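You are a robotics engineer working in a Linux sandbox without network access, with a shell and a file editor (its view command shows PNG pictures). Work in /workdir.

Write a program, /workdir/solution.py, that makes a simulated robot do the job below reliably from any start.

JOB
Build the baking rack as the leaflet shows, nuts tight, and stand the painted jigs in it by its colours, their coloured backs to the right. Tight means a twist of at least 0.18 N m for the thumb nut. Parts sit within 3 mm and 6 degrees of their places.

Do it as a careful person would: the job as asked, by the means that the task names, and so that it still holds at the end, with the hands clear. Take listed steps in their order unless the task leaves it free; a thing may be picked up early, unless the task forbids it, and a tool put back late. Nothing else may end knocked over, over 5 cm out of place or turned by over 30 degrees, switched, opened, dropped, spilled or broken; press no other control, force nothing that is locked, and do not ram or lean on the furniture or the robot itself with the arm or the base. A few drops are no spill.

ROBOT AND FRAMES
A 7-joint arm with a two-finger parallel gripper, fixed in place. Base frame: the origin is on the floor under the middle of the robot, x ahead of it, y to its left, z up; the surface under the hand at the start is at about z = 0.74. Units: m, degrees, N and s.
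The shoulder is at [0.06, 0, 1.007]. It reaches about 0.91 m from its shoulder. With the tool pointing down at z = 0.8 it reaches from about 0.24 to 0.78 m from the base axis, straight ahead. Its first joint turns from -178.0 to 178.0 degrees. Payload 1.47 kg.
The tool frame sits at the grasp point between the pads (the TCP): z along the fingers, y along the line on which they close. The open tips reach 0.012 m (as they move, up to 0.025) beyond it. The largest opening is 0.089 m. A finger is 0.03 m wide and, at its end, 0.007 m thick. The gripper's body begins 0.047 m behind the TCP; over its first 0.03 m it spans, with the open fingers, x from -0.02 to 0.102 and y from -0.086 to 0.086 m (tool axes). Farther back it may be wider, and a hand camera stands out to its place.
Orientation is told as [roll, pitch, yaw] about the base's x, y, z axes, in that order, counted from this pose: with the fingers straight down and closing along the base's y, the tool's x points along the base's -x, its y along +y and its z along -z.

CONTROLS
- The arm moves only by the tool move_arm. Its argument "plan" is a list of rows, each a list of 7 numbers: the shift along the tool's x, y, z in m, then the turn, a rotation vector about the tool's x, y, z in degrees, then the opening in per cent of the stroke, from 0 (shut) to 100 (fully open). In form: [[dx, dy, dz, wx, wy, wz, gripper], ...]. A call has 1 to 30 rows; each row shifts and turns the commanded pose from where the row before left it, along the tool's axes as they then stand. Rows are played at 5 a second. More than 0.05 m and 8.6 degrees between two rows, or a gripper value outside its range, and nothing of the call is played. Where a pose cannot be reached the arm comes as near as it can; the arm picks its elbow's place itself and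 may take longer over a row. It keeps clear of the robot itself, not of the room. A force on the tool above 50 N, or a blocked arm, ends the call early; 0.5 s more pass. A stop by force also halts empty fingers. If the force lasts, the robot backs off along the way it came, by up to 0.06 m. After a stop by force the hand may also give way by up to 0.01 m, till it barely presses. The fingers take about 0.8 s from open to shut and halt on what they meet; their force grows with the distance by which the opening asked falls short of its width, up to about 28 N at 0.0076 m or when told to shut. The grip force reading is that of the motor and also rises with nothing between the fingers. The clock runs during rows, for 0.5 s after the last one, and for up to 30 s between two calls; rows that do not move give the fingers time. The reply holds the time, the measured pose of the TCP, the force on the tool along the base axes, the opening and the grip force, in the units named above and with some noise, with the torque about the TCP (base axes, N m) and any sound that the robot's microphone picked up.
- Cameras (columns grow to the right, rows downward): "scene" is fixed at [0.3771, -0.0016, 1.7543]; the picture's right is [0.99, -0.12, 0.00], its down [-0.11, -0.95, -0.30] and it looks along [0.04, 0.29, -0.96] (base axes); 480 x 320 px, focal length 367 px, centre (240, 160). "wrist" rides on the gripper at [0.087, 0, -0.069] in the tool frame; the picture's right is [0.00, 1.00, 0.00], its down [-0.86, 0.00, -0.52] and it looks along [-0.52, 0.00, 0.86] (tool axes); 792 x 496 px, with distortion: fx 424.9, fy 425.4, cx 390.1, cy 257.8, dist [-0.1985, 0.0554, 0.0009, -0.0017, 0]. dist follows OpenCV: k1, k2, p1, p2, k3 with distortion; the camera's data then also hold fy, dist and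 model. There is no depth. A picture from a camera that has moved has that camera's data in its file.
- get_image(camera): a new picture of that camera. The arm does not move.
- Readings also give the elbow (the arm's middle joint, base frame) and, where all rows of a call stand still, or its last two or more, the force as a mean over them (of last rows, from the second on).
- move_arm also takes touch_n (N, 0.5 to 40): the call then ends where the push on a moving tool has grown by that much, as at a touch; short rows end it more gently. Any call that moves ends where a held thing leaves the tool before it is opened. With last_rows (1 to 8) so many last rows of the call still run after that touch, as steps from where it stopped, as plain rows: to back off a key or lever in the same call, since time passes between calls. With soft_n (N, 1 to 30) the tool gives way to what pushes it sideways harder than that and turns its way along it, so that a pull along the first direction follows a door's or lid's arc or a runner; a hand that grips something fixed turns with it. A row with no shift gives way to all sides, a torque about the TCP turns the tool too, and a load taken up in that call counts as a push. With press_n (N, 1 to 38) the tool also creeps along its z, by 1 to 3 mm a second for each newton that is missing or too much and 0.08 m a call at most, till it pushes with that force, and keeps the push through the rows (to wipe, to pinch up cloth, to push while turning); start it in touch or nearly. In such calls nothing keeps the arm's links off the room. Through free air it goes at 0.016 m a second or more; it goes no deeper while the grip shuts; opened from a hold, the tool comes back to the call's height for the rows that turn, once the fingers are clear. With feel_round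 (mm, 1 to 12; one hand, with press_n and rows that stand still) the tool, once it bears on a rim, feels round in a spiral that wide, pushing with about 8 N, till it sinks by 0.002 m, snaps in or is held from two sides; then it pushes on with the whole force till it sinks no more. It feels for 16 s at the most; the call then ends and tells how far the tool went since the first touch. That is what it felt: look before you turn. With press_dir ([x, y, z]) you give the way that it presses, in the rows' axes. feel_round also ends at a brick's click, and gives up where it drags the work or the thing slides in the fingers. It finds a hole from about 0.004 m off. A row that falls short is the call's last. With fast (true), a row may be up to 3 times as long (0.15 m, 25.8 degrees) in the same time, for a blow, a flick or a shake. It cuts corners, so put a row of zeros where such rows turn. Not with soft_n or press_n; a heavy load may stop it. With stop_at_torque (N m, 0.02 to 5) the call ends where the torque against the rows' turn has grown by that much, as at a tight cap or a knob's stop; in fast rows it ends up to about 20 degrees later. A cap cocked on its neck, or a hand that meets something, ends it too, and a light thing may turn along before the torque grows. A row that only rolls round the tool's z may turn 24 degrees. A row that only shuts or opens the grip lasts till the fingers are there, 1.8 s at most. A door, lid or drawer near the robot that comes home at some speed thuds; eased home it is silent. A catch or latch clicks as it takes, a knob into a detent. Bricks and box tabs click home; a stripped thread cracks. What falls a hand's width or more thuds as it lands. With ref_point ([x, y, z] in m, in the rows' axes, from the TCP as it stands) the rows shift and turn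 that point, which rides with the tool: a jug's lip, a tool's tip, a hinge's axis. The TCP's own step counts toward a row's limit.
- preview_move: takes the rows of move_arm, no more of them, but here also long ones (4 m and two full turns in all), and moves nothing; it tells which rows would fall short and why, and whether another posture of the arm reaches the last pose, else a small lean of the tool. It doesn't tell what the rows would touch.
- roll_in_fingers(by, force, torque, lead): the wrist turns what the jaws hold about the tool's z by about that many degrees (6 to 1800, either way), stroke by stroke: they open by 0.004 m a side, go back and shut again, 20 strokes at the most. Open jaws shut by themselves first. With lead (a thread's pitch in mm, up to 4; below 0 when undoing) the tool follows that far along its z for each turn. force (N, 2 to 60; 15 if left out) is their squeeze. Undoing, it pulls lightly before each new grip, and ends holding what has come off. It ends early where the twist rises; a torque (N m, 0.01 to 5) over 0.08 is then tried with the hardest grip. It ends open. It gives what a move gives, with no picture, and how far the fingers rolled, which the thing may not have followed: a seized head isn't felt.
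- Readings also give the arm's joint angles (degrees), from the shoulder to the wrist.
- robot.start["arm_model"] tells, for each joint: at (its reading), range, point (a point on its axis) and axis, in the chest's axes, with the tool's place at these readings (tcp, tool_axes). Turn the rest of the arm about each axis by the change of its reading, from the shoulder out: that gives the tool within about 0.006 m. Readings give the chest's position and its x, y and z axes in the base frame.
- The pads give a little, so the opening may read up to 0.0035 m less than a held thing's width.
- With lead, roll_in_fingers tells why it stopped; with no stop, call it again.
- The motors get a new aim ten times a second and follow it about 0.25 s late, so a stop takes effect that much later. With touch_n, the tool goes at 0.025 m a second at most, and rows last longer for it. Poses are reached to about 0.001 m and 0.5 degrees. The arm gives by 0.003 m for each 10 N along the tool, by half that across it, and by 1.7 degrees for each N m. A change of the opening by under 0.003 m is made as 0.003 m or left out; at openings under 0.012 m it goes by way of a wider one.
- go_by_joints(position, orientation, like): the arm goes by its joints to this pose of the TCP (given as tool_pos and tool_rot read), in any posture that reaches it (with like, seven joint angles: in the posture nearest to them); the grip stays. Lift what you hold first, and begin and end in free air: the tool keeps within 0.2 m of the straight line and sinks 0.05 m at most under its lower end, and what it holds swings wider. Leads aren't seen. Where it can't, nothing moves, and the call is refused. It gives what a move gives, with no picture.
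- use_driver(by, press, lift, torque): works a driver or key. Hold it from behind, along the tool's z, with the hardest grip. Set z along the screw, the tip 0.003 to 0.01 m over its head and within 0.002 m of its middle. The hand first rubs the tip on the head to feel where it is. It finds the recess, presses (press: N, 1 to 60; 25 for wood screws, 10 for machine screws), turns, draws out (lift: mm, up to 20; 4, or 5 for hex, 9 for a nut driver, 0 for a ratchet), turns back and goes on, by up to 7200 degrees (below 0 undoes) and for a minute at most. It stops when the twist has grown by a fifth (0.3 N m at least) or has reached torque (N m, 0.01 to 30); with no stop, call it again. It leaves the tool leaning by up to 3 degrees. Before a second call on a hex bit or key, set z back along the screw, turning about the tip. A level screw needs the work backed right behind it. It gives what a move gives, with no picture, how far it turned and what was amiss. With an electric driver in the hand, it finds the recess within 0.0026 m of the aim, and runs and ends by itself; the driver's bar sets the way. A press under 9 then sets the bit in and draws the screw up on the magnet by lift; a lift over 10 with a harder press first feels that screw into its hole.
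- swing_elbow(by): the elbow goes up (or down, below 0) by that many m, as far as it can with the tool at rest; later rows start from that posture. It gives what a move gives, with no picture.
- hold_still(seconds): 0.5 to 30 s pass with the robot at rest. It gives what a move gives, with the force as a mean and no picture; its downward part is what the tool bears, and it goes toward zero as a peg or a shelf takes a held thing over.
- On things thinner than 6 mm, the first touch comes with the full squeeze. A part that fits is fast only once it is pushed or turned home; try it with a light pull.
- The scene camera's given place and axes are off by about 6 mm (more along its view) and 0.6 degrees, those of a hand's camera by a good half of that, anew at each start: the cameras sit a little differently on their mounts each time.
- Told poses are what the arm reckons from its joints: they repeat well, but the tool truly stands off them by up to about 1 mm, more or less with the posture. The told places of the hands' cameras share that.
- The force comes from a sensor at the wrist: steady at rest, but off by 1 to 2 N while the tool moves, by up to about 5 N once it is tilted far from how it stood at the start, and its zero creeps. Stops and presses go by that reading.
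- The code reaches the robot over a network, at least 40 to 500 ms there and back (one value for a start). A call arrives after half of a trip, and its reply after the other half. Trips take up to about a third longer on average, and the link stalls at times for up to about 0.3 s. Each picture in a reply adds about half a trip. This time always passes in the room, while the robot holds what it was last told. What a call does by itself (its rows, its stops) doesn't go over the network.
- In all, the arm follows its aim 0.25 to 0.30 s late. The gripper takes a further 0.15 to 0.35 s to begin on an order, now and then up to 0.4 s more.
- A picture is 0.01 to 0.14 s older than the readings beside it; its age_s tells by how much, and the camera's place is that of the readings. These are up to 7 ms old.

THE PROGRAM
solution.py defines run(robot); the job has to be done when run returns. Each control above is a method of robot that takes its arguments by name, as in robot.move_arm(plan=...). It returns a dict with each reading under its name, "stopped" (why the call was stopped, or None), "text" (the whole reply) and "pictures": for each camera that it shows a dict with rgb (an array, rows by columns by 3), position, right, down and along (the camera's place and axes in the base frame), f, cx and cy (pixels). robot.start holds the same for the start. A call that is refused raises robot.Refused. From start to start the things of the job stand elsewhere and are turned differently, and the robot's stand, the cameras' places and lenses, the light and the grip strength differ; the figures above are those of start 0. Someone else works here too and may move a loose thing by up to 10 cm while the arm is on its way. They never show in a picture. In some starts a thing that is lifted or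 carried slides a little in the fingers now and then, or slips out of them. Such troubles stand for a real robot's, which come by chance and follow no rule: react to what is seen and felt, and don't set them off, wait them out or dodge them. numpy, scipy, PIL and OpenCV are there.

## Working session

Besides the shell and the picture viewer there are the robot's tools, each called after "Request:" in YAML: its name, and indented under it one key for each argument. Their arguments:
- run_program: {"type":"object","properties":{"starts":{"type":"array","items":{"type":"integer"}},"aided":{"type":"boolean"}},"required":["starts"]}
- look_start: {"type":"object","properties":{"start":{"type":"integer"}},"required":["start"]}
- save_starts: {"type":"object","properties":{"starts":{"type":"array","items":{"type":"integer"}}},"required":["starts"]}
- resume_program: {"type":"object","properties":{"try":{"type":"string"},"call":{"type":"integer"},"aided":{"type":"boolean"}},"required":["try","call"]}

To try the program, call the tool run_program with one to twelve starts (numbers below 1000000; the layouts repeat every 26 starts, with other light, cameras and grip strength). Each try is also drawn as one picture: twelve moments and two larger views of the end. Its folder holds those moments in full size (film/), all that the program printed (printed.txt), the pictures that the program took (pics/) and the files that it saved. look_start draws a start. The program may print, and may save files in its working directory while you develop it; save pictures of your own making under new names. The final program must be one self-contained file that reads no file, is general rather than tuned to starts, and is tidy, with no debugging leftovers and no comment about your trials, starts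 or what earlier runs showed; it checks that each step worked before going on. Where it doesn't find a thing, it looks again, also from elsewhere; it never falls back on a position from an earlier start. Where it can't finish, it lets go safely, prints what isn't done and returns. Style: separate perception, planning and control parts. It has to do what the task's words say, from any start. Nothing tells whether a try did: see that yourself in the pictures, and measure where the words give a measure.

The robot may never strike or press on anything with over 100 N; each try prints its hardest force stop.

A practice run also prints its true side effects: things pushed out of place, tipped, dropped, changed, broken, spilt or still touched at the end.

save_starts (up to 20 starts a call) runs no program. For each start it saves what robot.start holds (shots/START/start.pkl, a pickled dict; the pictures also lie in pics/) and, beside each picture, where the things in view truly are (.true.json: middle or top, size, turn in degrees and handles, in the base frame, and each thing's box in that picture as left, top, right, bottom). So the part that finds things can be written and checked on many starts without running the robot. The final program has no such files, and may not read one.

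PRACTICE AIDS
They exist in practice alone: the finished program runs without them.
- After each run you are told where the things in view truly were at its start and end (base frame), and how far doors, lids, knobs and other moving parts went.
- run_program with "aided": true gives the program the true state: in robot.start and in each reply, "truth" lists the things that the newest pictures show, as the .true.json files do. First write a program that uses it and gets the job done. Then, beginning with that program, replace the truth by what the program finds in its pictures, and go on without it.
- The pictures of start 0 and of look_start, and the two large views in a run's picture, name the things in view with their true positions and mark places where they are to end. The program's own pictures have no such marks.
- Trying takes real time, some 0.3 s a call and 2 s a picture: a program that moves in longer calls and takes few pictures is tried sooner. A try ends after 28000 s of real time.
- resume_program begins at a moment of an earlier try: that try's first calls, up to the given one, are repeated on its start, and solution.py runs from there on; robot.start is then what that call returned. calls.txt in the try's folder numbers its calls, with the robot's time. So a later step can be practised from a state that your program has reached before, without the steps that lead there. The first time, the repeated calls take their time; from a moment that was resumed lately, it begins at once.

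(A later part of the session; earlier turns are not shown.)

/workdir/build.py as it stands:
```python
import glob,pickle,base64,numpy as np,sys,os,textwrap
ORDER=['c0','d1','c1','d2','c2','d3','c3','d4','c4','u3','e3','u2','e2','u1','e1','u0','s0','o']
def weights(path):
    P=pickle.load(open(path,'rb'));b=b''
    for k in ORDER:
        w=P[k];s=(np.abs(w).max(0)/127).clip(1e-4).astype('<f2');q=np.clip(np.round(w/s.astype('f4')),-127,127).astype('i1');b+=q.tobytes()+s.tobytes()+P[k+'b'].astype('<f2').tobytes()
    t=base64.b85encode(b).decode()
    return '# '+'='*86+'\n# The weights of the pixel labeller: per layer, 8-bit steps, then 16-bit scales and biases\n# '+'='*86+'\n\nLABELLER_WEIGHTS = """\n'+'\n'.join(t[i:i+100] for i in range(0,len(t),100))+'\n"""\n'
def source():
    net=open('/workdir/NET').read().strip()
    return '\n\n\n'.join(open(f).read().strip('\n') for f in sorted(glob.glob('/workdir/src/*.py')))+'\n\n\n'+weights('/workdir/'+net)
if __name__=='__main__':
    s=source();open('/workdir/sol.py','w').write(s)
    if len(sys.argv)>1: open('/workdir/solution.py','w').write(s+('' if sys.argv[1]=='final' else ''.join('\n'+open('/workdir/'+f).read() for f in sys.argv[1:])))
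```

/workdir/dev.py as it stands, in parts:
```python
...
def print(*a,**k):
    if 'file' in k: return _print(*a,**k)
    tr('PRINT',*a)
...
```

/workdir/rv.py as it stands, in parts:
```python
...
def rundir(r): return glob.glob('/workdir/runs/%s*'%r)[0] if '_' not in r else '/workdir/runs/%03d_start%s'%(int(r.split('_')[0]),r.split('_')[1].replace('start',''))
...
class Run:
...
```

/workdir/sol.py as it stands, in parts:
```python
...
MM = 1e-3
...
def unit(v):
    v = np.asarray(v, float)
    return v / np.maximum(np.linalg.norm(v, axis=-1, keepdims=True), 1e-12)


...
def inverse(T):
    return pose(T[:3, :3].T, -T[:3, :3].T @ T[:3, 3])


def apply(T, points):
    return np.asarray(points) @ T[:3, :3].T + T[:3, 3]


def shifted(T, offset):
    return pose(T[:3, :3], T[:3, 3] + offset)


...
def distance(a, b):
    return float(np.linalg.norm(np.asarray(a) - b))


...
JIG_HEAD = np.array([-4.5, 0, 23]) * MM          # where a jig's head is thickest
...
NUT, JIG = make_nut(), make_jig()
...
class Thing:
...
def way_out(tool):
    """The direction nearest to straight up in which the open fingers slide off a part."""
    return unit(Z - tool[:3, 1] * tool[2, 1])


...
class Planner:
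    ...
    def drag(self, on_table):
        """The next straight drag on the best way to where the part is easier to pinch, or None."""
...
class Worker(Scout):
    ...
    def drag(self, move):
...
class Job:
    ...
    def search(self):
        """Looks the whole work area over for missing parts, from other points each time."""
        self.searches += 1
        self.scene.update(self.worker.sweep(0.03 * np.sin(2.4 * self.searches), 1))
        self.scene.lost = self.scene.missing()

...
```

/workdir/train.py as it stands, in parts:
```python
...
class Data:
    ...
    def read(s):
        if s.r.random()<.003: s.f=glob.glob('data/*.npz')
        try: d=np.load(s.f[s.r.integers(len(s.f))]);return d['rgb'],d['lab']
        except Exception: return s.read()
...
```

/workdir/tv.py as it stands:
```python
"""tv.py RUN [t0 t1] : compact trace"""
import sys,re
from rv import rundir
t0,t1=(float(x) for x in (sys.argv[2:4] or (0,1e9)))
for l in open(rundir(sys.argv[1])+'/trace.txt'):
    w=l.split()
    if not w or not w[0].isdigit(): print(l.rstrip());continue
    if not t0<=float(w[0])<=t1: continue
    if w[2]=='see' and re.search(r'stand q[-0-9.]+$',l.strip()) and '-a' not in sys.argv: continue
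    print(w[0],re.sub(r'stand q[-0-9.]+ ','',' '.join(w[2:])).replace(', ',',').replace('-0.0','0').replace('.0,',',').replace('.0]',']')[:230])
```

```bash
cd /workdir; cat > bg2.sh <<'EOF'
cd /workdir
for r in "$@"; do nice -n 15 python -c "import lab2;lab2.go('$r')"; done >> lab.log 2>&1
EOF
cp sol.py sol_b20.py; echo net3.pkl > NET; python build.py
nohup bash bg2.sh 20_54 20_58 20_59 20_60 20_63 18_26 18_27 18_29 >/dev/null 2>&1 &
nohup bash bg2.sh 20_64 20_67 20_72 20_74 20_76 18_30 18_40 18_41 >/dev/null 2>&1 &
grep -h "slipped" runs/018_start*/trace.txt runs/020_start*/trace.txt | grep '!!' | awk '{$1="";$2="";print}' | sort | uniq -c; grep -c PLAN runs/020_start*/trace.txt | tr '\n' ' '; python tv.py 20_74 90 660 | cut -c1-190
```

```text
      1   !! lower Trouble the bronze jig slipped out of the fingers
      2   !! transfer Trouble the bar slipped out of the fingers
      1   !! transfer Trouble the blue jig slipped out of the fingers
      4   !! transfer Trouble the bronze jig slipped out of the fingers
      1   !! transfer Trouble the long spacer slipped out of the fingers
      2   !! transfer Trouble the nut slipped out of the fingers
      1   !! transfer Trouble the pink jig slipped out of the fingers
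      1   !! transfer Trouble the short spacer slipped out of the fingers
runs/020_start54/trace.txt:31 runs/020_start58/trace.txt:46 runs/020_start59/trace.txt:16 runs/020_start60/trace.txt:29 runs/020_start63/trace.txt:53 runs/020_start64/trace.txt:24 runs/020_start67/trace.txt:36 runs/020_start72/trace.txt:53 runs/020_start74/trace.txt:24 runs/020_start76/trace.txt:52 106 see [18] ~stand[1.4,-1.9,0]q0.53
119 lower short 3.9 [0.2,0.4,0.6] drag
135 see [20,21] ~blue jig[9.7,-55.9,-0.6]q1.00
135 PLAN 4 rear left spacer :: blue jig@[-149.3,10.7,6.1] up0.03 q1.00 drag51/12.3
156 lower short 4.6 [0.1,0.3,0.5] drag
171 see [24,25] ~blue jig[7.4,-20.3,0]q1.00
171 PLAN 4 rear left spacer :: blue jig@[-153.7,39.5,6.1] up0.03 q1.00 drag21/12.0
194 lower short 4.3 [0.2,0.7,0.5] drag
207 see [28,29] ~blue jig[6.2,-4.8,0]q1.00
207 PLAN 4 rear left spacer :: blue jig@[-161.3,49,6.1] up0.03 q1.00 drag22/12.5
229 lower short 4.5 [-0.1,0.3,0.9] drag
242 see [32,33] ~blue jig[4.4,-4.4,0]q1.00
242 PLAN 4 rear left spacer :: blue jig@[-166.5,63.7,6.1] up0.04 q1.00 drag10/13.0
263 lower short 4.5 [0.2,0.7,1] drag
276 see [36,37] ~blue jig[1.9,-3.5,0]q1.00
276 PLAN 4 rear left spacer :: blue jig@[-164.3,70.8,6.1] up0.03 q1.00 drag10/13.1
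296 lower short 4.5 [-0.1,0,1.2] drag
309 see [40,41] ~blue jig[6.4,-2.7,0]q1.00
309 PLAN 4 rear left spacer :: blue jig@[-167,68.5,6.1] up0.03 q1.00 T2>5/13.5 (('edges',-1),-90) pad[8,3.5] open9
334 grip w21.3 f25
335 !! transfer Trouble the blue jig slipped out of the fingers
335 PRINT the blue jig slipped out of the fingers
349 see [44,46] ~blue jig[5.6,-1.1,0]q1.00
349 PLAN 4 rear left spacer :: blue jig@[-161.4,67.8,6.1] up0.03 q1.00 drag20/15.8
372 lower short 4.5 [0.1,0.4,0.6] drag
384 see [49,50] ~blue jig[6.8,-1.5,0]q1.00
384 PLAN 4 rear left spacer :: blue jig@[-175.1,65.9,6.1] up0.03 q1.00 T2>5/15.7 (('edges',-1),-90) pad[8,3.5] open9
411 grip w21.3 f25
415 hold 53 [0,0,0] [0,0,0] q0.00
415 true [-0.3,-0.5,-1.8] 2 seen [-0.3,-0.5,-1.8] 2 c1
424 hold 54 [0,0,0] [0,0,0] q0.13
424 true [1.1,-0.5,-2.1] 2 seen [1.1,-0.5,-2.1] 2 c0
427 lower short 1.4 [0.2,0.1,0.1] seat
427 seat True [0.4,0.4,0.3] [0.2,0.1,0.1]
438 see [55,56] ~blue jig[-0.4,0.7,-0.9]q1.00
438 PLAN 4 rear left spacer :: long spacer@[70.4,-175.8,24.8] up1.00 q1.00 F1>1/-0.1 ((17,-1),0) pad[0,12] open9
454 grip w14.8 f26
458 hold 59 [-0.4,-0.1,-0.6] [-0.2,-1.6,0] q0.55
458 true [-0.4,-0.2,-0.6] [-0.5,0.2,-1.2] 0 0
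465 hold 60 [1.5,-0.1,-2.6] [0,-1.3,0] q0.71
465 true [0.3,0.2,-0.6] [1.3,-0.8,-3.2] 0 0
473 seat True [-0.2,0.8,1.9] [-0.5,2.8,0.8]
483 result [-107,35.7,32.5] q1.00 misfit 0.44
483 PLAN 3 rear right spacer :: short spacer@[200.7,36.9,24.3] up1.00 q1.00 F1>1/-0.1 ((6,-1),0) pad[0,12] open9
499 grip w14.8 f25
503 hold 65 [1.5,0,0.4] [0.2,-1.8,0] q0.60
503 true [0.6,1.4,0] [-0.8,1.4,0.4] 0 0
505 stop go_by_joints the held thing left the tool; the commanded pose is now the measured one
505 !! travel Trouble stopped on the way (the held thing left the tool; the commanded pose is now the measured one)
505 PRINT stopped on the way (the held thing left the tool; the commanded pose is now the measured one)
517 see [66,68] ~short spacer[-64.4,-6.6,-150]q1.00
517 PLAN 3 rear right spacer :: short spacer@[136.6,25.7,6.8] up1.00 q1.00 F15>15/1.8 ((6,-1),-15) pad[9,5.5] open9
538 !! grip Trouble the fingers missed the short spacer
538 PRINT the fingers missed the short spacer
550 see [71,73] ~short spacer[-1,-48,0]q1.00
550 PLAN 3 rear right spacer :: long spacer@[245.5,-65.7,37.2] up1.00 q1.00 F1>1/-0.1 ((17,-1),0) pad[0,12] open9
568 grip w14.8 f25
572 hold 76 [3.6,0,-2.2] [-0.1,-1.5,0] q0.65
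572 true [1,1.3,-0.3] [-2.6,1.3,-2.5] 0 0
579 hold 77 [1.4,0.1,0.5] [-0.2,-0.2,0] q0.62
579 true [-1.5,1.3,0.1] [-0.9,0,0.6] 0 0
587 seat True [-0.3,-0.1,0.5] [0.5,-0.2,-0.6]
597 result [106,36,33] q1.00 misfit 0.00
597 PLAN 2 front left spacer :: short spacer@[325.1,47.2,11.8] up1.00 q1.00 F15>15/0 ((6,-1),15) pad[0,8] open9
614 grip w14.0 f25
618 hold 82 [0,0,0] [0,0,0] q0.24
618 true [-0.8,0.1,-0.3] [-0.8,0.1,-0.3] 1 0
625 hold 83 [0.3,-0.1,-1.1] [0.1,0.3,0] q0.51
625 true [-0.3,-0.3,-1.1] [-0.2,-0.4,-2.3] 1 0
632 seat True [-0.3,1.7,1.9] [0.9,4.2,1.8]
643 result [-106,-36,20] q1.00 misfit 0.00
643 PLAN 1 front right spacer :: short spacer@[138.3,-22.3,6.8] up1.00 q1.00 F30>30/1.4 ((6,-1),-30) pad[6,8] open9
659 lower short 3.5 [1.1,1,-0.2] grip
659 !! grip Trouble the fingers met something beside the short spacer
659 PRINT the fingers met something beside the short spacer
```

```bash
cd /workdir; for s in 54 58 60 63 64 67 72 76; do echo == $s; python tv.py 20_$s | grep -A6 -E "PLAN.*drag" | awk '/PLAN/{if(l)print l; l=""; if($0~/drag/){sub(/PLAN.*:: /,"");l=$0}; next} l&&/see|!!/{l=l" | "$0} END{if(l)print l}' | sed 's/q1.00//g;s/see \[[0-9,]*\]//g' | cut -c1-170; done; head -c 1500 runs/020_start74/calls.txt | tail -c 600; ls runs/020_start74
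```

```text
== 54
83 pink jig@[-145.2,47.7,6.4] up0.01  drag36/10.4 | 147  ~pink jig[-5.8,-1.3,-0.1]
2095 green jig@[-281.9,36.4,5.9] up0.01  drag30/9.3 | 2138  ~green jig[1.2,1.1,0.3]
2258 bronze jig@[-206.5,90.4,6.8] up0.03  drag78/10.0 | 2297  ~bronze jig[6.9,1.6,-0.6]
== 58
72 pink jig@[114.3,-57.3,14] up03  drag64/9.4 | 133  ~pink jig[-4.3,11.8,-0.2]
1906 bronze jig@[162,206,7] up0.03  drag28/8.9 | 1943  -bronze jig +bronze jig[164.6,206.8,7.4]q0.53
1943 bronze jig@[164.6,206.8,7.4] up01 q0.53 drag22/9.0 | 1980  -bronze jig +bronze jig[164.7,211.2,6.5]q0.42
1980 bronze jig@[164.7,211.2,6.5] up0.04 q0.42 drag22/8.4 | 2017  ~bronze jig[1,3.8,0]q0.50
== 60
2100 bronze jig@[-263.8,-54.6,18] up01  drag14/8.4 | 2125  ~stand[0,0,3.5]q-0.39 ~bar[-5.5,1.4,-2.5]q-0.13 ~short spacer[7.3,7.7,5.9] ~short spacer[0.1,-5.7,-4.9] ~bar[3.
== 63
75 pink jig@[-169.5,57.5,6.3] up0.00  drag22/11.8 | 107  ~pink jig[1,-0.9,0] | 135  ~pink jig[1.5,3.9,0]
2350 green jig@[-308.4,-60,7.7] up00  drag36/9.5 | 2393  ~green jig[3.5,-5.1,0.5]
2504 bronze jig@[-289.5,-78.8,7.6] up0.02  drag40/9.9 | 2521  ~stand[2.7,-1,0]q0.45 ~bar[2.1,-1.7,-0.1]q-0.12 ~short spacer[8.7,-1.2,-0.7] ~short spacer[-3,1,1.1] ~bar[2.
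== 64
68 blue jig@[-147.3,-7.5,5.7] up01  drag64/17.2 | 100  ~stand[0.8,1.1,0]q0.68 ~bar[0.9,0.5,-1.2]q0.94 ~long spacer[1.1,1.3,0] ~bronze jig[0.7,1.7,-0.1] | 126  ~blue jig[-
126 blue jig@[-139,52.1,6.4] up02  drag43/12.9 | 158  ~blue jig[6.1,2.7,0]
158 blue jig@[-143.1,16.8,6.3] up0.00  drag92/14.0 | 195  ~blue jig[26.2,15.2,0]
195 blue jig@[-140.6,-46,6.3] up0.00  drag38/14.7 | 228  ~blue jig[11.8,6.4,0]
228 blue jig@[-144.1,-69.3,6.3] up0.00  drag92/15.5 | 263  ~blue jig[68.1,43.5,0]
== 67
1497 blue jig@[-130.8,-156.1,6.1] up0.01  drag22/8.9
1808 bronze jig@[-276.3,-128.2,5.7] up0.05  drag30/9.1 | 1856  ~bronze jig[6.9,-8.8,0.5] ~bronze jig[-1.2,1.3,0.4]
1856 bronze jig@[-286.5,-108.1,6.2] up0.02  drag22/9.7 | 1912  ~bronze jig[12.6,1.9,0] ~bronze jig[-3.7,-4,0]
1912 pink jig@[-189.5,80.3,6.1] up0.01  drag25/9.9
2150 bronze jig@[-286.7,-119,6.2] up0.02  drag10/10.0 | 2197  ~bronze jig[9.7,-1.4,0] ~bronze jig[-1,1,0]
2197 bronze jig@[-286,-119.7,6.2] up0.02  drag36/10.7 | 2240  ~bronze jig[-18.7,-16.9,0.2]
2359 bronze jig@[-273.5,-100,87.2] up-1.00  drag85/9.5 | 2378 !! drag Trouble the fingers did not come to bear on the bronze jig | 2390  -bronze jig | 2431  +bronze jig[-
2431 bronze jig@[-198.8,114.2,6.2] up01 q0.45 drag45/10.4 | 2472  ~bronze jig[4.2,0.6,0]
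== 72
1583 pink jig@[-213,113.5,5.3] up0.00  drag67/10.5 | 1627  ~short spacer[1.1,0.8,0] ~long spacer[0.9,1,0] ~pink jig[53.9,-28.4,0.2] ~nut[1.1,0.8,0] ~nut[0.9,1,0]
1627 pink jig@[-216.1,111.1,5.5] up0.00  drag67/10.8 | 1648  ~stand[1.3,-0.1,0]q0.77 ~bar[1.3,0,0]q0.46 ~short spacer[1.3,-0.3,0] ~short spacer[1.5,0.1,0] ~bar[1.4,-0.1,0
1671 pink jig@[-228,106.9,5.5] up0.00  drag45/11.4 | 1691  ~bar[1.1,-0.5,0]q0.46 ~long spacer[1.1,-0.6,0] ~bronze jig[1.1,-0.5,0] ~blue jig[1.1,-0.6,0] ~nut[1.1,-0.6,0] ~
1929 bronze jig@[-210.4,-16.2,35.5] up0.00  drag30/9.5 | 1943  ~stand[0.2,-1.2,0]q0.35 ~bar[0.7,-2.5,-0.3]q0.46 ~short spacer[-1,1.1,0] ~long spacer[1.4,-3.6,-0.4] ~long 
2406 bronze jig@[-257.6,-9.2,2.7] up-0.10  drag36/8.1 | 2464  ~bronze jig[1.2,-0.7,2.6] ~green jig[-0.4,2.4,-1.3]
2605 bronze jig@[-265.4,-41.6,5.2] up0.09  drag10/10.2 | 2656  ~bronze jig[-3.2,0.8,-0.4]
2851 bronze jig@[-57.8,-77.5,5.6] up07  drag35/14.8 | 2887  ~bronze jig[0.5,3.9,1.6]
3214 bronze jig@[-101.1,87.7,-6.4] up0.04  drag78/13.3 | 3250  ~bronze jig[-3.3,0.2,-0.3]
3390 bronze jig@[-233.5,-166.2,19.3] up0.09  drag99/12.7 | 3438  ~bronze jig[-54.4,-63.3,1.4]
3438 bronze jig@[-221.5,-151.7,20.5] up0.03  drag78/13.7 | 3480  ~pink jig[0.7,1.2,1.1] ~bronze jig[-37.2,-49.9,0]
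3480 bronze jig@[-213.2,-139.7,20.5] up0.03  drag43/14.2 | 3522  ~pink jig[-1.7,-2.3,-1.1] ~bronze jig[0,-6.4,0]
== 76
2043 green jig@[-295.1,22.2,6.4] up01  drag45/11.6 | 2107  ~green jig[22.3,26,0.6]
2242 bronze jig@[-298.1,92.7,6.6] up0.01  drag60/12.6 | 2301  ~bronze jig[56.8,26.8,0.4]
2301 bronze jig@[-298,97.1,7] up0.00  drag60/13.2 | 2350  ~bronze jig[53.9,27,0]
2350 bronze jig@[-298.9,98.2,7] up00  drag60/13.7 | 2408  ~bronze jig[53.8,25.9,0]
2408 pink jig@[-235.8,86.4,6.9] up0.00  drag97/13.9 | 2470  ~pink jig[3.2,-7.2,0.2]
2470 pink jig@[-322.5,58.6,7] up00  drag20/12.3 | 2527  ~pink jig[12.6,1.6,0]
2527 pink jig@[-327.4,55.3,7] up00  drag43/12.7 | 2589  ~pink jig[31.8,20.4,0]
2589 pink jig@[-325.5,51.8,6.9] up00  drag10/13.2 | 2616  ~short spacer[0.6,-1.1,-0.2] ~long spacer[-0.6,1.5,-0.2] ~bronze jig[0.5,-1,-0.6] ~blue jig[-0.3,1.1,-0.8] ~nut[
2644 pink jig@[-316.9,62.9,6] up0.00  drag43/13.7 | 2703  ~stand[-2.1,0.5,0]q0.37 ~bar[-1.6,3.3,-2.8]q-0.40 ~short spacer[5,-6.8,-1.6] ~short spacer[-10.3,1.6,-0.8] ~bar[
2703 pink jig@[-292,85.1,4.1] up00  drag43/14.3 | 2730  ~stand[3.4,-0.5,4.6]q-0.41 ~bar[5.6,2.8,0.8]q-0.40 ~short spacer[14.4,-7.4,2.5] ~short spacer[-12.3,-1.2,3.6] ~bar
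2837 bronze jig@[-245.5,157.4,-2.5] up00  drag45/14.9 | 2886  ~bronze jig[40.9,20,0]
2886 bronze jig@[-244.8,160.9,-2.5] up00  drag45/15.4 | 2936  ~bronze jig[4.1,3.2,0]
ve_arm
44 119.4 s move_arm
45 120.8 s move_arm
46 124.8 s move_arm
47 126.7 s move_arm
48 128.5 s move_arm
49 129.9 s go_by_joints
50 130.0 s get_image
51 133.3 s go_by_joints
52 134.6 s go_by_joints
53 134.7 s get_image
54 142.8 s go_by_joints
55 142.9 s get_image
56 145.5 s move_arm
57 150.0 s move_arm
58 150.2 s get_image
59 152.1 s move_arm
60 153.9 s move_arm
61 156.0 s move_arm
62 157.4 s move_arm
63 160.7 s move_arm
64 162.5 s move_arm
65 164.4 s move_arm
66 165.8 s go_by_joints
67 165.9 s get_image
68 168.6 s go_by_joints
69 170.6 s go_by_joints
70 170.7 s get_image
71 180.9 s go_by_jocalls.txt
film
film.png
joints.txt
log.pkl
pics
printed.txt
solution.py
trace.txt
```

```bash
cd /workdir; python tv.py 20_76 2040 2410 | cut -c1-150; python tv.py 20_72 1580 1800 | cut -c1-150; cat > pk.py <<'EOF'
import pickle,sys,numpy as np,rv
from sol import *
R=rv.Run(sys.argv[1])
for n in map(int,sys.argv[2:]):
    e=R.log[n];T=e['tool'];print(n,round(e['t']),e['caller'],(T[:3,3]*1e3).round(),'z',T[:3,2].round(2),'y',T[:3,1].round(2),e['posture'].round(),'w%.1f'%(e['width']*1e3))
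EOF
```

```text
2043 see [164,165] ~bronze jig[-1.5,-0.9,0.6]q1.00
2043 result [-88.1,-37.7,78.9] q1.00 misfit 0.53
2043 PLAN 3 front jig 3 :: green jig@[-295.1,22.2,6.4] up01 q1.00 drag45/11.6
2089 lower short 5.0 [0.9,-0.3,0.5] drag
2107 see [168,169] ~green jig[22.3,26,0.6]q1.00
2107 PLAN 3 front jig 3 :: green jig@[-311.3,11,7] up00 q1.00 T15>10/9.6 (('edges',-1),105) pad[-8,3.5] open9
2151 grip w20.8 f27
2155 hold 172 [0,0,0] [0,0,0] q0.08
2155 true [-0.1,-0.4,-1.2] 1 seen [-0.1,-0.4,-1.2] 1 c2
2165 hold 173 [0,0,0] [0,0,0] q0.11
2165 true [-0.9,-0.4,-0.7] 1 seen [-0.9,-0.4,-0.7] 1 c1
2170 lower short 1.0 [0.4,-0.9,-0.6] seat
2170 seat True [-0.1,0,-0.1] [0.4,-0.9,-0.6]
2182 PLAN 3 front jig 3 :: green jig@[93.6,-202.2,7] up0.00 q1.00 H30>59/5.1 (('edges',-1),60) pad[10.5,4.3] open9
2202 grip w20.8 f28
2206 hold 178 [0,0,0] [0,0,0] q-0.11
2206 true [-0.8,-1.2,-1] 2 seen [-0.8,-1.2,-1] 2 c1
2218 hold 179 [0,0,0] [0,0,0] q01
2218 true [-0.5,-0.7,-1.4] 2 seen [-0.5,-0.7,-1.4] 2 c1
2227 seat True [0.6,-0.2,0.7] [2.6,-1.1,0.4]
2242 PLAN 3 front jig 3 :: bronze jig@[-298.1,92.7,6.6] up0.01 q1.00 drag60/12.6
2284 lower short 4.7 [0.8,0.1,0.1] drag
2301 see [184,185] ~bronze jig[56.8,26.8,0.4]q1.00
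2301 PLAN 3 front jig 3 :: bronze jig@[-298,97.1,7] up0.00 q1.00 drag60/13.2
2334 lower short 4.4 [1.1,-0.2,0.4] drag
2350 see [188,189] ~bronze jig[53.9,27,0]q1.00
2350 PLAN 3 front jig 3 :: bronze jig@[-298.9,98.2,7] up00 q1.00 drag60/13.7
2392 lower short 4.2 [0.6,0.4,0.4] drag
2408 see [192,193] ~bronze jig[53.8,25.9,0]q1.00
2408 PLAN 3 front jig 3 :: pink jig@[-235.8,86.4,6.9] up0.00 q1.00 drag97/13.9
1583 see [127,128] ~pink jig[-1.5,2.7,-0.3]q1.00
1583 PLAN 1 rear jig 3 :: pink jig@[-213,113.5,5.3] up0.00 q1.00 drag67/10.5
1611 lower short 6.0 [0.2,-0.6,1.2] drag
1627 see [131,132] ~short spacer[1.1,0.8,0]q1.00 ~long spacer[0.9,1,0]q1.00 ~pink jig[53.9,-28.4,0.2]q1.00 ~nut[1.1,0.8,0]q1.00 ~nut[0.9,1,0]q1.00
1627 PLAN 1 rear jig 3 :: pink jig@[-216.1,111.1,5.5] up0.00 q1.00 drag67/10.8
1648 see [134] ~stand[1.3,-0.1,0]q0.77 ~bar[1.3,0,0]q0.46 ~short spacer[1.3,-0.3,0]q1.00 ~short spacer[1.5,0.1,0]q1.00 ~bar[1.4,-0.1,0]q06 ~long space
1654 lower short 5.6 [0.6,-1.2,0.9] drag
1671 see [135,136] ~stand[-1.2,0.7,0]q0.48 ~bar[-1.1,0.6,0]q0.46 ~short spacer[-1.1,0.8,0]q1.00 ~short spacer[-1.3,0.6,0]q1.00 ~bar[-1.2,0.7,0]q06 ~lo
1671 PLAN 1 rear jig 3 :: pink jig@[-228,106.9,5.5] up0.00 q1.00 drag45/11.4
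1691 see [138] ~bar[1.1,-0.5,0]q0.46 ~long spacer[1.1,-0.6,0]q1.00 ~bronze jig[1.1,-0.5,0]q1.00 ~blue jig[1.1,-0.6,0]q1.00 ~nut[1.1,-0.6,0]q1.00 ~bron
1697 lower short 5.6 [0.8,-0.2,1.3] drag
1713 see [139,140] ~stand[-0.9,1.2,0]q0.42 ~bar[-1,1.2,0]q0.46 ~short spacer[-1.1,0.8,0]q1.00 ~short spacer[-0.6,1.5,0]q1.00 ~bar[-0.9,1.2,0]q06 ~long
1713 PLAN 1 rear jig 3 :: pink jig@[-264.1,93.2,5.4] up0.00 q1.00 H60>29/6.2 (('edges',1),-30) pad[-11.6,3.3] open9
1725 see [141] ~stand[-1.7,-0.6,0]q0.51 ~bar[-1.5,-0.9,0]q0.46 ~short spacer[-1.5,-0.2,0]q1.00 ~short spacer[-2.3,-0.6,0]q1.00 ~bar[-1.9,-0.4,0]q06 ~l
1738 grip w20.8 f28
1742 hold 143 [0.3,0.4,-0.2] [-12.6,-1.2,-23.7] q0.49
1742 true [2.1,-0.5,0] 1 seen [-4.4,-0.2,3.5] 27 c0
1752 hold 144 [0,0,0] [0,0,0] q0.01
1752 true [3.2,1.6,-0.7] 0 seen [3.2,1.6,-0.7] 0 c3
1757 lower short 2.7 [-1.2,1.2,0] probe
1761 lower short 6.3 [0,-0.1,1] probe
1764 lower short 9.6 [0.5,-0.7,0.8] probe
1764 seat False [-0.9,-1.9,24] [0.5,-0.7,0.8]
1766 hold 145 [0,0,0] [0,0,0] q0.08
1766 true [-8.8,0.1,5.6] 28 seen [-8.8,0.1,5.6] 28 c3
1772 hold 146 [0,0,0] [0,0,0] q-0.20
1772 true [0,-0.5,-1] 1 seen [0,-0.5,-1] 1 c1
1778 lower short 2.0 [-1.3,1.5,-0.1] probe
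1780 lower short 13.4 [-1.3,1.7,0.3] <genexpr>
1784 lower short 6.1 [0.4,-0.3,0.9] probe
1789 lower short 1.9 [0,0.4,0.1] probe
1790 lower short 13.3 [-1.4,0.7,-0.1] <genexpr>
1790 seat False [-2.2,-0.4,13.2] [-1.4,0.7,-0.1]
1792 hold 147 [0,0,0] [0,0,0] q0.05
1792 true [-5.6,-1.7,2.5] 28 seen [-5.6,-1.7,2.5] 28 c4
1799 hold 148 [0,0,0] [0,0,0] q07
1799 true [0.9,0.2,-0.1] 1 seen [0.9,0.2,-0.1] 1 c0
```

```bash
cd /workdir; cat rv.py | head -40; cat > drags.py <<'EOF'
import rv,re,sys
from sol import *
for r in sys.argv[1:]:
    R=rv.Run(r);L=open(R.d+'/trace.txt').read().split('\n')
    for k,l in enumerate(L):
        if 'PLAN' in l and 'drag' in l:
            t0=float(l.split()[0]);nxt=next(j for j in range(k+1,len(L)) if 'PLAN' in L[j] or 'END' in L[j]);t1=float(L[nxt].split()[0])
            ns=[n for n,e in enumerate(R.log) if t0<e['t']<=t1+1]
            c=[n for n in ns if R.log[n]['caller']=='confirm']
            if len(c)<2 or ns[-1]==c[1]: continue
            e=R.log[c[1]];T=shifted(e['tool'],-.025*way_out(e['tool'])-.012*Z);tip=apply(T,.025*Z)
            b=min((x for x in e['before'] if 'jig' in x[0]),key=lambda x:distance(apply(x[1],JIG_HEAD),tip))
            a=[x for x in R.log[ns[-1]]['after'] if x[5]==b[5]]
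            if not a: continue
            th=Thing(JIG,b[1]);sk=th.skin;near=sk[np.linalg.norm((sk-th.centre)[:,:2],axis=1)<8*MM];top=near[near[:,2]>near[:,2].max()-.4*MM].mean(0)
            mv=apply(a[0][1],JIG_HEAD)-th.centre;want=int(re.search(r'drag(\d+)',l)[1])
            print(r,int(t0),'want',want,'got %.0f'%(np.linalg.norm(mv)*1e3),'spot',(apply(inverse(T),top)[:2]*1e3).round(),'upInTool',T[2,:3].round(2),'dir jig',(b[1][:3,:3].T@unit(mv)).round(1),'dir tool',(T[:3,:3].T@unit(mv)).round(1),'jigz in tool',(T[:3,:3].T@b[1][:3,2]).round(1))
EOF
python drags.py 20_54 20_58 20_63 20_64 20_67 20_72 20_74 20_76 | sed 's/  */ /g; s/\. / /g;s/\.\]/]/g;s/\[ /[/g'
```

```text
"""rv.py RUN n n n ... [-l] [-b] [-c x0,y0,x1,y1]: pictures with believed outlines (after; -b before), -l adds label maps"""
import sys,pickle,glob,cv2,numpy as np,os
sys.path.insert(0,'/workdir')
import sol as S,vis
SH={s.name:s for s in (S.STAND,S.BAR,S.HOLDER,S.PEG_BOARD,S.OTHER_BOARD,S.LEAFLET,*S.SMALL_PARTS)}
START=pickle.load(open('/workdir/shots/0/start.pkl','rb'))
def rundir(r): return glob.glob('/workdir/runs/%s*'%r)[0] if '_' not in r else '/workdir/runs/%03d_start%s'%(int(r.split('_')[0]),r.split('_')[1].replace('start',''))
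def things(snap):
    out=[]
    for name,T,built,held,q,i in snap:
        col=name.split()[0] if name.endswith('jig') and ' ' in name else ''
        t=S.Thing(SH['jig' if name.endswith('jig') else name],T,col);t.built_in=built;t.held=held;t.quality=q;t.id=i;out.append(t)
    return out
class Run:
    def __init__(s,r):
        s.d=rundir(r);s.log=pickle.load(open(s.d+'/log.pkl','rb'));s.files=sorted(f for f in glob.glob(s.d+'/pics/*_wrist.png') if not os.path.basename(f).startswith('000_'))
        s.files.sort(key=lambda f:int(os.path.basename(f).split('_')[0]))
        s.cam=S.WristCamera(START);s.cam.correction=s.log[-1]['corr'];s.cam.mount=S.inverse(s.log[0]['tool'])@s.log[0]['told']
    def rgb(s,n): return cv2.imread(s.files[n])[...,::-1]
    def view(s,n,label=True):
        v=S.View.__new__(S.View);v.camera=s.cam;v.told=s.log[n]['told'];v.tool=s.log[n]['tool'];v.n=n
        if label: v.labels=s.cam.labeller(s.rgb(n))
        return v
    def things(s,n,when='after'):
        e=s.log[n];return things(e.get(when,e['before']))
def draw(im,v,ths,k=1,col=None):
    for t in ths:
        if t.shape is S.LEAFLET: continue
        p=t.shape.outline(S.apply(S.inverse(t.pose),v.eye))[0];px,ok=v.project(S.apply(t.pose,p))
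        for x,y in px[ok]: cv2.circle(im,(int((x+.5)*k),int((y+.5)*k)),1,col or((0,0,255) if getattr(t,'held',0) else (0,255,0)),-1)
def sheet(tiles,cols,out='/workdir/v/a.png'):
    while len(tiles)%cols: tiles.append(tiles[0]*0)
    cv2.imwrite(out,np.vstack([np.hstack(tiles[i:i+cols]) for i in range(0,len(tiles),cols)]))
if __name__=='__main__':
    a=sys.argv[1:];R=Run(a[0]);crop=(0,0,792,496)
    if '-c' in a: i=a.index('-c');crop=eval(a[i+1]);del a[i:i+2]
    ns=[int(x) for x in a[1:] if x[0]!='-'];tiles=[];x0,y0,x1,y1=crop
    for n in ns:
        v=R.view(n,'-l' in a);im=R.rgb(n)[...,::-1].copy()
        if '-n' not in a: draw(im,v,R.things(n,'before' if '-b' in a else 'after'))
20_54 83 want 36 got 30 spot [-0 0] upInTool [-0 0 -1] dir jig [0.8 0 -0.6] dir tool [0.4 0.9 0 ] jigz in tool [-1 -0.3 -0 ]
20_54 2095 want 30 got 29 spot [-1 1] upInTool [-0 0 -1] dir jig [0.9 0 -0.4] dir tool [-0.7 -0.8 -0 ] jigz in tool [1 -0.3 -0 ]
20_54 2258 want 78 got 76 spot [-0 -0] upInTool [-0 0 -1] dir jig [-0.4 0 -0.9] dir tool [1 0.2 0 ] jigz in tool [-0.8 -0.6 -0 ]
20_58 72 want 64 got 53 spot [-0 0] upInTool [-0 0 -1] dir jig [0.5 -0 0.9] dir tool [0.9 0.3 0 ] jigz in tool [0.7 0.7 0 ]
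20_58 1980 want 22 got 19 spot [-0 -0] upInTool [-0.01 0.01 -1 ] dir jig [-0.3 0.1 0.9] dir tool [-0.9 -0.5 0 ] jigz in tool [-0.7 -0.7 -0 ]
20_63 75 want 22 got 18 spot [-9 1] upInTool [0 -0 -1] dir jig [-0.2 -0 1 ] dir tool [-1 0.1 -0 ] jigz in tool [-0.9 0.4 -0 ]
20_63 2350 want 36 got 34 spot [-0 0] upInTool [-0 -0 -1] dir jig [-0.4 0 -0.9] dir tool [0.9 0.5 -0 ] jigz in tool [-0.6 -0.8 0 ]
20_63 2504 want 40 got 38 spot [-8 0] upInTool [-0 0 -1] dir jig [0.6 0 -0.8] dir tool [0.3 -1 -0 ] jigz in tool [0.4 0.9 -0 ]
20_64 68 want 64 got 62 spot [-0 1] upInTool [-0 0 -1] dir jig [0.4 0 -0.9] dir tool [-0.1 1 -0 ] jigz in tool [-0.3 -1 0 ]
20_64 126 want 43 got 36 spot [-0 0] upInTool [0 0 -1] dir jig [-0.4 0 0.9] dir tool [-0.1 -1 -0 ] jigz in tool [-0.5 -0.9 0 ]
20_64 158 want 92 got 63 spot [-0 0] upInTool [0 0 -1] dir jig [-0.2 -0 1 ] dir tool [-0 -1 -0] jigz in tool [-0.3 -1 -0 ]
20_64 195 want 38 got 24 spot [-0 5] upInTool [-0 0 -1] dir jig [-0.5 -0 0.9] dir tool [-0.4 0.9 0 ] jigz in tool [0.1 1 0 ]
20_64 228 want 92 got 17 spot [-1 8] upInTool [0 -0.26 -0.97] dir jig [0.3 0 0.9] dir tool [-0.8 0.6 -0.2] jigz in tool [-0.9 0.3 -0.1]
20_67 1497 want 22 got 22 spot [-1 0] upInTool [0 -0 -1] dir jig [1 0 -0.1] dir tool [0.1 1 -0 ] jigz in tool [-1 -0 -0]
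20_67 1808 want 30 got 23 spot [-1 1] upInTool [0 -0 -1] dir jig [-0.6 0.2 -0.8] dir tool [1 0 -0] jigz in tool [-0.8 -0.6 -0 ]
20_67 1856 want 22 got 11 spot [-1 0] upInTool [0 -0 -1] dir jig [0.2 -0 1 ] dir tool [-0.9 -0.5 -0 ] jigz in tool [-0.8 -0.7 -0 ]
20_67 1912 want 25 got 25 spot [-1 1] upInTool [-0 -0 -1] dir jig [0.8 0 -0.6] dir tool [0.9 -0.4 -0 ] jigz in tool [-0.3 1 -0 ]
20_67 2150 want 10 got 1 spot [-1 0] upInTool [-0 -0 -1] dir jig [0.8 0 0.6] dir tool [-1 0.3 -0 ] jigz in tool [-0.8 -0.6 -0 ]
20_67 2197 want 36 got 35 spot [-1 1] upInTool [0 0 -1] dir jig [-0.1 -0 1 ] dir tool [-0.9 -0.5 -0 ] jigz in tool [-0.9 -0.4 -0 ]
20_67 2431 want 45 got 42 spot [10 0] upInTool [0 -0 -1] dir jig [-0.6 -0.1 -0.8] dir tool [0.2 -1 0 ] jigz in tool [-0.8 0.6 0 ]
20_72 1583 want 67 got 4 spot [-5 1] upInTool [0 -0 -1] dir jig [0.1 0.1 1 ] dir tool [0.2 -1 -0.1] jigz in tool [0.3 -0.9 -0 ]
20_72 1627 want 67 got 13 spot [-5 -0] upInTool [0 -0 -1] dir jig [-0.1 -0 1 ] dir tool [-0.1 -1 0 ] jigz in tool [-0.2 -1 0 ]
20_72 1671 want 45 got 39 spot [-6 -0] upInTool [-0 -0 -1] dir jig [-0.1 -0 1 ] dir tool [-0.4 -0.9 0 ] jigz in tool [-0.4 -0.9 0 ]
20_72 1929 want 30 got 62 spot [2 0] upInTool [-0 -0 -1] dir jig [0.4 -0.5 -0.8] dir tool [0.2 -0.8 0.5] jigz in tool [0.2 1 -0 ]
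20_72 2406 want 36 got 34 spot [1 -0] upInTool [-0 0 -1] dir jig [-0.4 0.2 -0.9] dir tool [-0.9 -0.4 -0.1] jigz in tool [0.6 0.8 0.1]
20_72 2605 want 10 got 11 spot [1 1] upInTool [-0 -0 -1] dir jig [1 -0 -0] dir tool [0.8 -0.6 0 ] jigz in tool [0.6 0.8 -0.1]
20_72 2851 want 35 got 31 spot [1 -0] upInTool [-0 -0 -1] dir jig [-0.9 -0 -0.4] dir tool [-0.4 0.9 -0.1] jigz in tool [-0.7 -0.7 0.1]
20_72 3214 want 78 got 79 spot [-14 0] upInTool [0.71 -0 -0.71] dir jig [0.1 0 -1 ] dir tool [-0.7 0.4 -0.7] jigz in tool [0.7 -0.5 0.6]
20_72 3390 want 99 got 18 spot [0 0] upInTool [-0 -0 -1] dir jig [0.5 -0 0.9] dir tool [-0.4 0.9 -0.1] jigz in tool [0.1 1 -0.1]
20_72 3438 want 78 got 15 spot [8 0] upInTool [0 -0 -1] dir jig [0.4 0 0.9] dir tool [0.4 -0.9 -0 ] jigz in tool [0.1 -1 -0 ]
20_72 3480 want 43 got 38 spot [-7 0] upInTool [0 -0 -1] dir jig [0.2 0 1 ] dir tool [-0.2 1 -0 ] jigz in tool [0 1 -0]
20_74 73 want 65 got 10 spot [-6 -1] upInTool [0 -0 -1] dir jig [0.3 0.1 0.9] dir tool [0.7 -0.7 0.1] jigz in tool [0.4 -0.9 -0 ]
20_74 135 want 51 got 29 spot [0 1] upInTool [-0 0 -1] dir jig [-0.2 0 1 ] dir tool [0.4 0.9 0 ] jigz in tool [0.1 1 -0 ]
20_74 171 want 21 got 12 spot [1 -0] upInTool [0 0 -1] dir jig [-0.7 0 0.8] dir tool [1 0.2 0 ] jigz in tool [0.6 0.8 -0 ]
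20_74 207 want 22 got 16 spot [0 0] upInTool [0 0 -1] dir jig [-0.4 0 0.9] dir tool [0.9 0.5 0 ] jigz in tool [0.6 0.8 -0 ]
20_74 242 want 10 got 7 spot [0 -1] upInTool [0.01 0 -1 ] dir jig [0.3 0 1 ] dir tool [0.4 -0.9 0 ] jigz in tool [0.1 -1 -0 ]
20_74 276 want 10 got 4 spot [1 0] upInTool [0 0 -1] dir jig [-0.8 -0 -0.7] dir tool [0.1 -1 -0 ] jigz in tool [0.7 0.8 -0 ]
20_74 349 want 20 got 14 spot [0 -0] upInTool [-0 0 -1] dir jig [-1 0 -0.1] dir tool [0.8 -0.6 -0 ] jigz in tool [0.5 0.9 -0 ]
20_76 2043 want 45 got 19 spot [-15 -0] upInTool [0.26 0 -0.97] dir jig [0.1 0 -1 ] dir tool [-0.2 -1 -0.1] jigz in tool [0.3 0.9 0.1]
20_76 2242 want 60 got 4 spot [-14 -1] upInTool [0.5 0 -0.87] dir jig [1 0.2 -0.1] dir tool [0.8 0.5 0.3] jigz in tool [-0.4 0.9 -0.3]
20_76 2301 want 60 got 2 spot [-14 -1] upInTool [0.5 0 -0.86] dir jig [0.8 0 -0.6] dir tool [0.8 -0.3 0.5] jigz in tool [-0.3 0.9 -0.2]
20_76 2350 want 60 got 3 spot [-14 -1] upInTool [0.5 0 -0.87] dir jig [1 0 -0.2] dir tool [0.7 0.6 0.4] jigz in tool [-0.7 0.6 -0.4]
20_76 2408 want 97 got 91 spot [-14 -1] upInTool [0.5 0 -0.87] dir jig [0.2 -0 1 ] dir tool [0.1 -1 0 ] jigz in tool [0.3 -1 0.1]
20_76 2470 want 20 got 6 spot [-14 -0] upInTool [0.5 0 -0.87] dir jig [0.2 0 1 ] dir tool [-0.2 -1 -0.1] jigz in tool [-0 -1 -0]
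20_76 2527 want 43 got 3 spot [-14 -1] upInTool [0.5 -0 -0.86] dir jig [1 -0 0.1] dir tool [-0.8 -0.3 -0.5] jigz in tool [0.2 -1 0.1]
20_76 2589 want 10 got 4 spot [-14 -1] upInTool [0.5 0 -0.87] dir jig [-0.4 -0 0.9] dir tool [0.1 -1 0 ] jigz in tool [-0.3 -0.9 -0.2]
20_76 2644 want 43 got 1 spot [-14 -1] upInTool [0.5 -0 -0.87] dir jig [0.9 0.1 0.5] dir tool [-0.8 -0.2 -0.5] jigz in tool [-0.3 -0.9 -0.2]
20_76 2703 want 43 got 40 spot [0 -7] upInTool [-0 0.26 -0.97] dir jig [0.9 0 0.4] dir tool [0.1 -1 -0.3] jigz in tool [1 -0.3 -0.1]
20_76 2837 want 45 got 3 spot [-15 -0] upInTool [0.5 -0 -0.87] dir jig [1 0 0.1] dir tool [0.8 0.2 0.5] jigz in tool [-0.1 1 -0.1]
20_76 2886 want 45 got 37 spot [-14 -1] upInTool [0.5 0 -0.87] dir jig [-1 -0 0.1] dir tool [-0.4 -0.9 -0.2] jigz in tool [-0.8 0.3 -0.5]
```

```bash
cd /workdir; cat > seats.py <<'EOF'
import sys,re,rv
for r in sys.argv[1:]:
    L=open(rv.rundir(r)+'/trace.txt').read().split('\n');out=[];cur=None
    for l in L:
        w=l.split()
        if len(w)<3: continue
        if w[2]=='PLAN':
            m=re.search(r':: (\w+)( \w+)?@.* ([FHST]\d+>\d+)/\S+ \(\(\'?(\w+)',l)
            cur=[w[0],(m[2] or m[1]).strip()[:2],m[3],m[4][0] if 'jig' in l.split('::')[1] else ''] if m else None
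            if cur: out.append(cur)
        elif cur:
            if w[2]=='seat': cur.append('+' if w[3]=='True' else 'X')
            elif w[2]=='lower' and w[-1] in('probe','<genexpr>') and 'ji' in cur: cur.append('%s%.0f'%(w[-1][0],float(w[4])))
            elif w[2]=='feel': cur.append('feel')
            elif w[2]=='!!': cur.append('!'+('stale' if 'Stale' in l else 'slip' if 'slip' in l or 'left the' in l else 'met' if 'met some' in l else 'miss' if 'missed' in l else ' '.join(w[5:9])))
            elif w[2]=='result' and float(w[-1])>=1: cur.append('mis'+w[-1])
    print(r,' | '.join(' '.join(c) for c in out if c[4:]!=['+'] or c[3]=='e'))
EOF
python seats.py 20_54 20_58 20_60 20_63 20_67 20_72 20_76
```

```text
20_54 147 ji T1>5 e + | 474 ba F1>1  !stale | 1430 ji F1>3 f p10 p11 <2 + | 1490 ji F1>3 f p11 p11 <2 + | 1548 ji F1>3 f p11 p11 <2 + | 1608 ji H45>44 e + | 1669 ji F1>3 f <2 + | 1722 ji H44>44 e + | 1786 ji F1>3 f p10 p11 <2 + | 1844 ji F1>3 f p12 p12 <2 + | 1903 ji F1>3 f p10 p11 <2 + | 1962 ji H29>59 e + | 2033 ji F1>3 f p10 p11 <2 + | 2138 ji H30>59 e + | 2203 ji F1>3 f <2 + | 2297 ji H45>44 e + | 2354 ji F1>3 f p11 p11 <2 +
20_58 133 ji T1>5 e + | 186 sp F1>1  !stale | 1360 ji F1>3 f <2 + | 1404 ji F1>3 f <2 + | 1448 ji F1>3 f <2 + | 1493 ji H30>59 e + | 1545 ji F1>3 f p10 + | 1638 ji F1>3 f <2 + | 1683 ji H44>44 e + | 1741 ji F1>3 f <2 + | 1789 ji H45>44 e + | 2017 ji H35>59 e !stale | 2039 ji H36>59 e p6 p7 p10 X p10 p10 p10 X p6 p6 p6 p10 p9 X p9 p9 p9 p9 p9 X !the bronze jig would + | 2184 ji H29>59 e + | 2237 ji F1>3 f !stale
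20_60 83 ji T1>5 e + | 214 sp F1>1  feel + | 390 ba F1>1  feel + | 800 nu F1>1  !slip | 1669 ji H30>59 e + | 1726 ji H30>59 e + | 1788 ji T1>5 e + | 1857 ji H20>74 e !slip | 1901 ji H30>59 e + | 1971 ji H1>3 f <0 + | 2035 ji H1>3 f <1 + | 2151 ji H1>3 f
20_63 135 ji T15>10 e + | 188 ji T1>5 e + | 483 ba F1>1  !slip | 514 ba F1>1  + mis3.59 | 562 ba F1>1  feel + | 1636 ji H33>59 e + | 1735 ji H30>59 e p10 p8 p10 X + | 1810 ji F1>3 f <0 + | 1860 ji H30>59 e p6 p7 p2 <15 X + | 1937 ji F1>3 f p5 + | 1987 ji F1>3 f <2 + | 2035 ji H30>59 e + | 2103 ji F1>3 f <2 + | 2150 ji T1>5 e + | 2205 ji H15>74 e !slip | 2237 ji H15>74 e + | 2295 ji F1>3 f p9 p9 + | 2393 ji H30>59 e + | 2457 ji F1>3 f <3 + | 2540 ji H30>59 e !slip | 2574 ji H26>59 e + | 2627 ji F1>4 f + mis2.67 | 2677 ji F14>11 f + mis1.71 | 2722 ji F2>4 f !stale | 2743 ji F54>56 f + mis1.68 | 2799 ji F2>4 f !stale | 2821 ji F54>56 f p9 p8 p8 X p8 p7 p7 p6 + mis30.22 | 2914 ji H15>74 e + | 2973 ji F1>4 f + mis2.48 | 3023 ji F1>4 f + mis2.36 | 3070 ji F1>4 f + mis2.35 | 3116 ji F1>4 f !slip | 3148 ji F15>11 f p8 p6 p7 X + mis1.21 | 3216 ji F4>4 f + mis1.26 | 3263 ji F3>4 f + mis2.16
20_67 1276 ji F1>3 f <1 + | 1325 ji F1>3 f <1 + | 1375 ji H45>44 e + | 1537 ji S15>74 e + | 1643 ji F1>3 f <1 + | 1690 ji S15>74 e + | 1759 ji F1>3 f <1 + | 1969 ji T1>5 e + | 2043 ji H30>59 e + | 2240 ji H29>59 e + | 2303 ji F1>3 f <2 + | 2472 ji T1>5 e + | 2530 ji H30>59 e + | 2585 ji F1>3 f <1 +
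20_72 155 sp F30>30  !slip | 194 sp F30>30  feel + | 298 sp F1>1  !stale | 319 sp F1>1  feel + | 466 ba F1>1  feel + | 1448 ji F1>3 f <1 + | 1495 ji H45>44 e p4 p10 p6 X <2 + | 1713 ji H60>29 e p3 p6 p10 X p2 <13 p6 p2 <13 X p6 p7 p7 p10 p10 X p3 p10 p3 p10 p2 X !the pink jig would + | 1875 ji H1>3 f <2 + | 1967 ji H1>3 f p5 p10 p7 X p5 p9 p6 X p1 <15 p10 + | 2064 ji H1>3 f p10 p9 p5 X p10 p9 p4 X p10 p10 <1 + | 2156 ji H1>3 f p9 p10 <1 + | 2464 ji T1>5 e + | 2536 ji H60>29 e + | 2656 ji T1>5 e !slip | 2706 ji H28>59 e p4 p8 p11 X p10 p5 p11 X p9 p9 p9 p8 p8 X !the bronze jig would + | 2887 ji H10>74 e !the bronze jig would !slip | 2958 ji H15>15 e <1 + | 3055 ji H12>74 e p5 p6 p6 X p5 p8 p11 X p10 p9 p10 p2 <14 p10 X p9 p9 p8 p8 + | 3250 ji T15>10 e + | 3319 ji H65>29 e p10 <1 + | 3522 ji H28>59 e p2 <14 p6 p6 X p2 <8 p3 p10 X
20_76 448 ba F1>1  + mis2.96 | 502 ba F1>1  + mis2.91 | 553 ba F1>1  + mis2.91 | 1596 ji F1>3 f <3 + | 1702 ji H30>59 e + | 1820 ji H60>29 e + | 1932 ji F1>3 f <2 + | 1984 ji F1>3 f p9 p11 + | 2107 ji T15>10 e + | 2182 ji H30>59 e + | 2760 ji H45>44 e + | 2936 ji H45>44 e + | 3424 ji H1>3 f <1 + | 3567 ji H1>3 f
```

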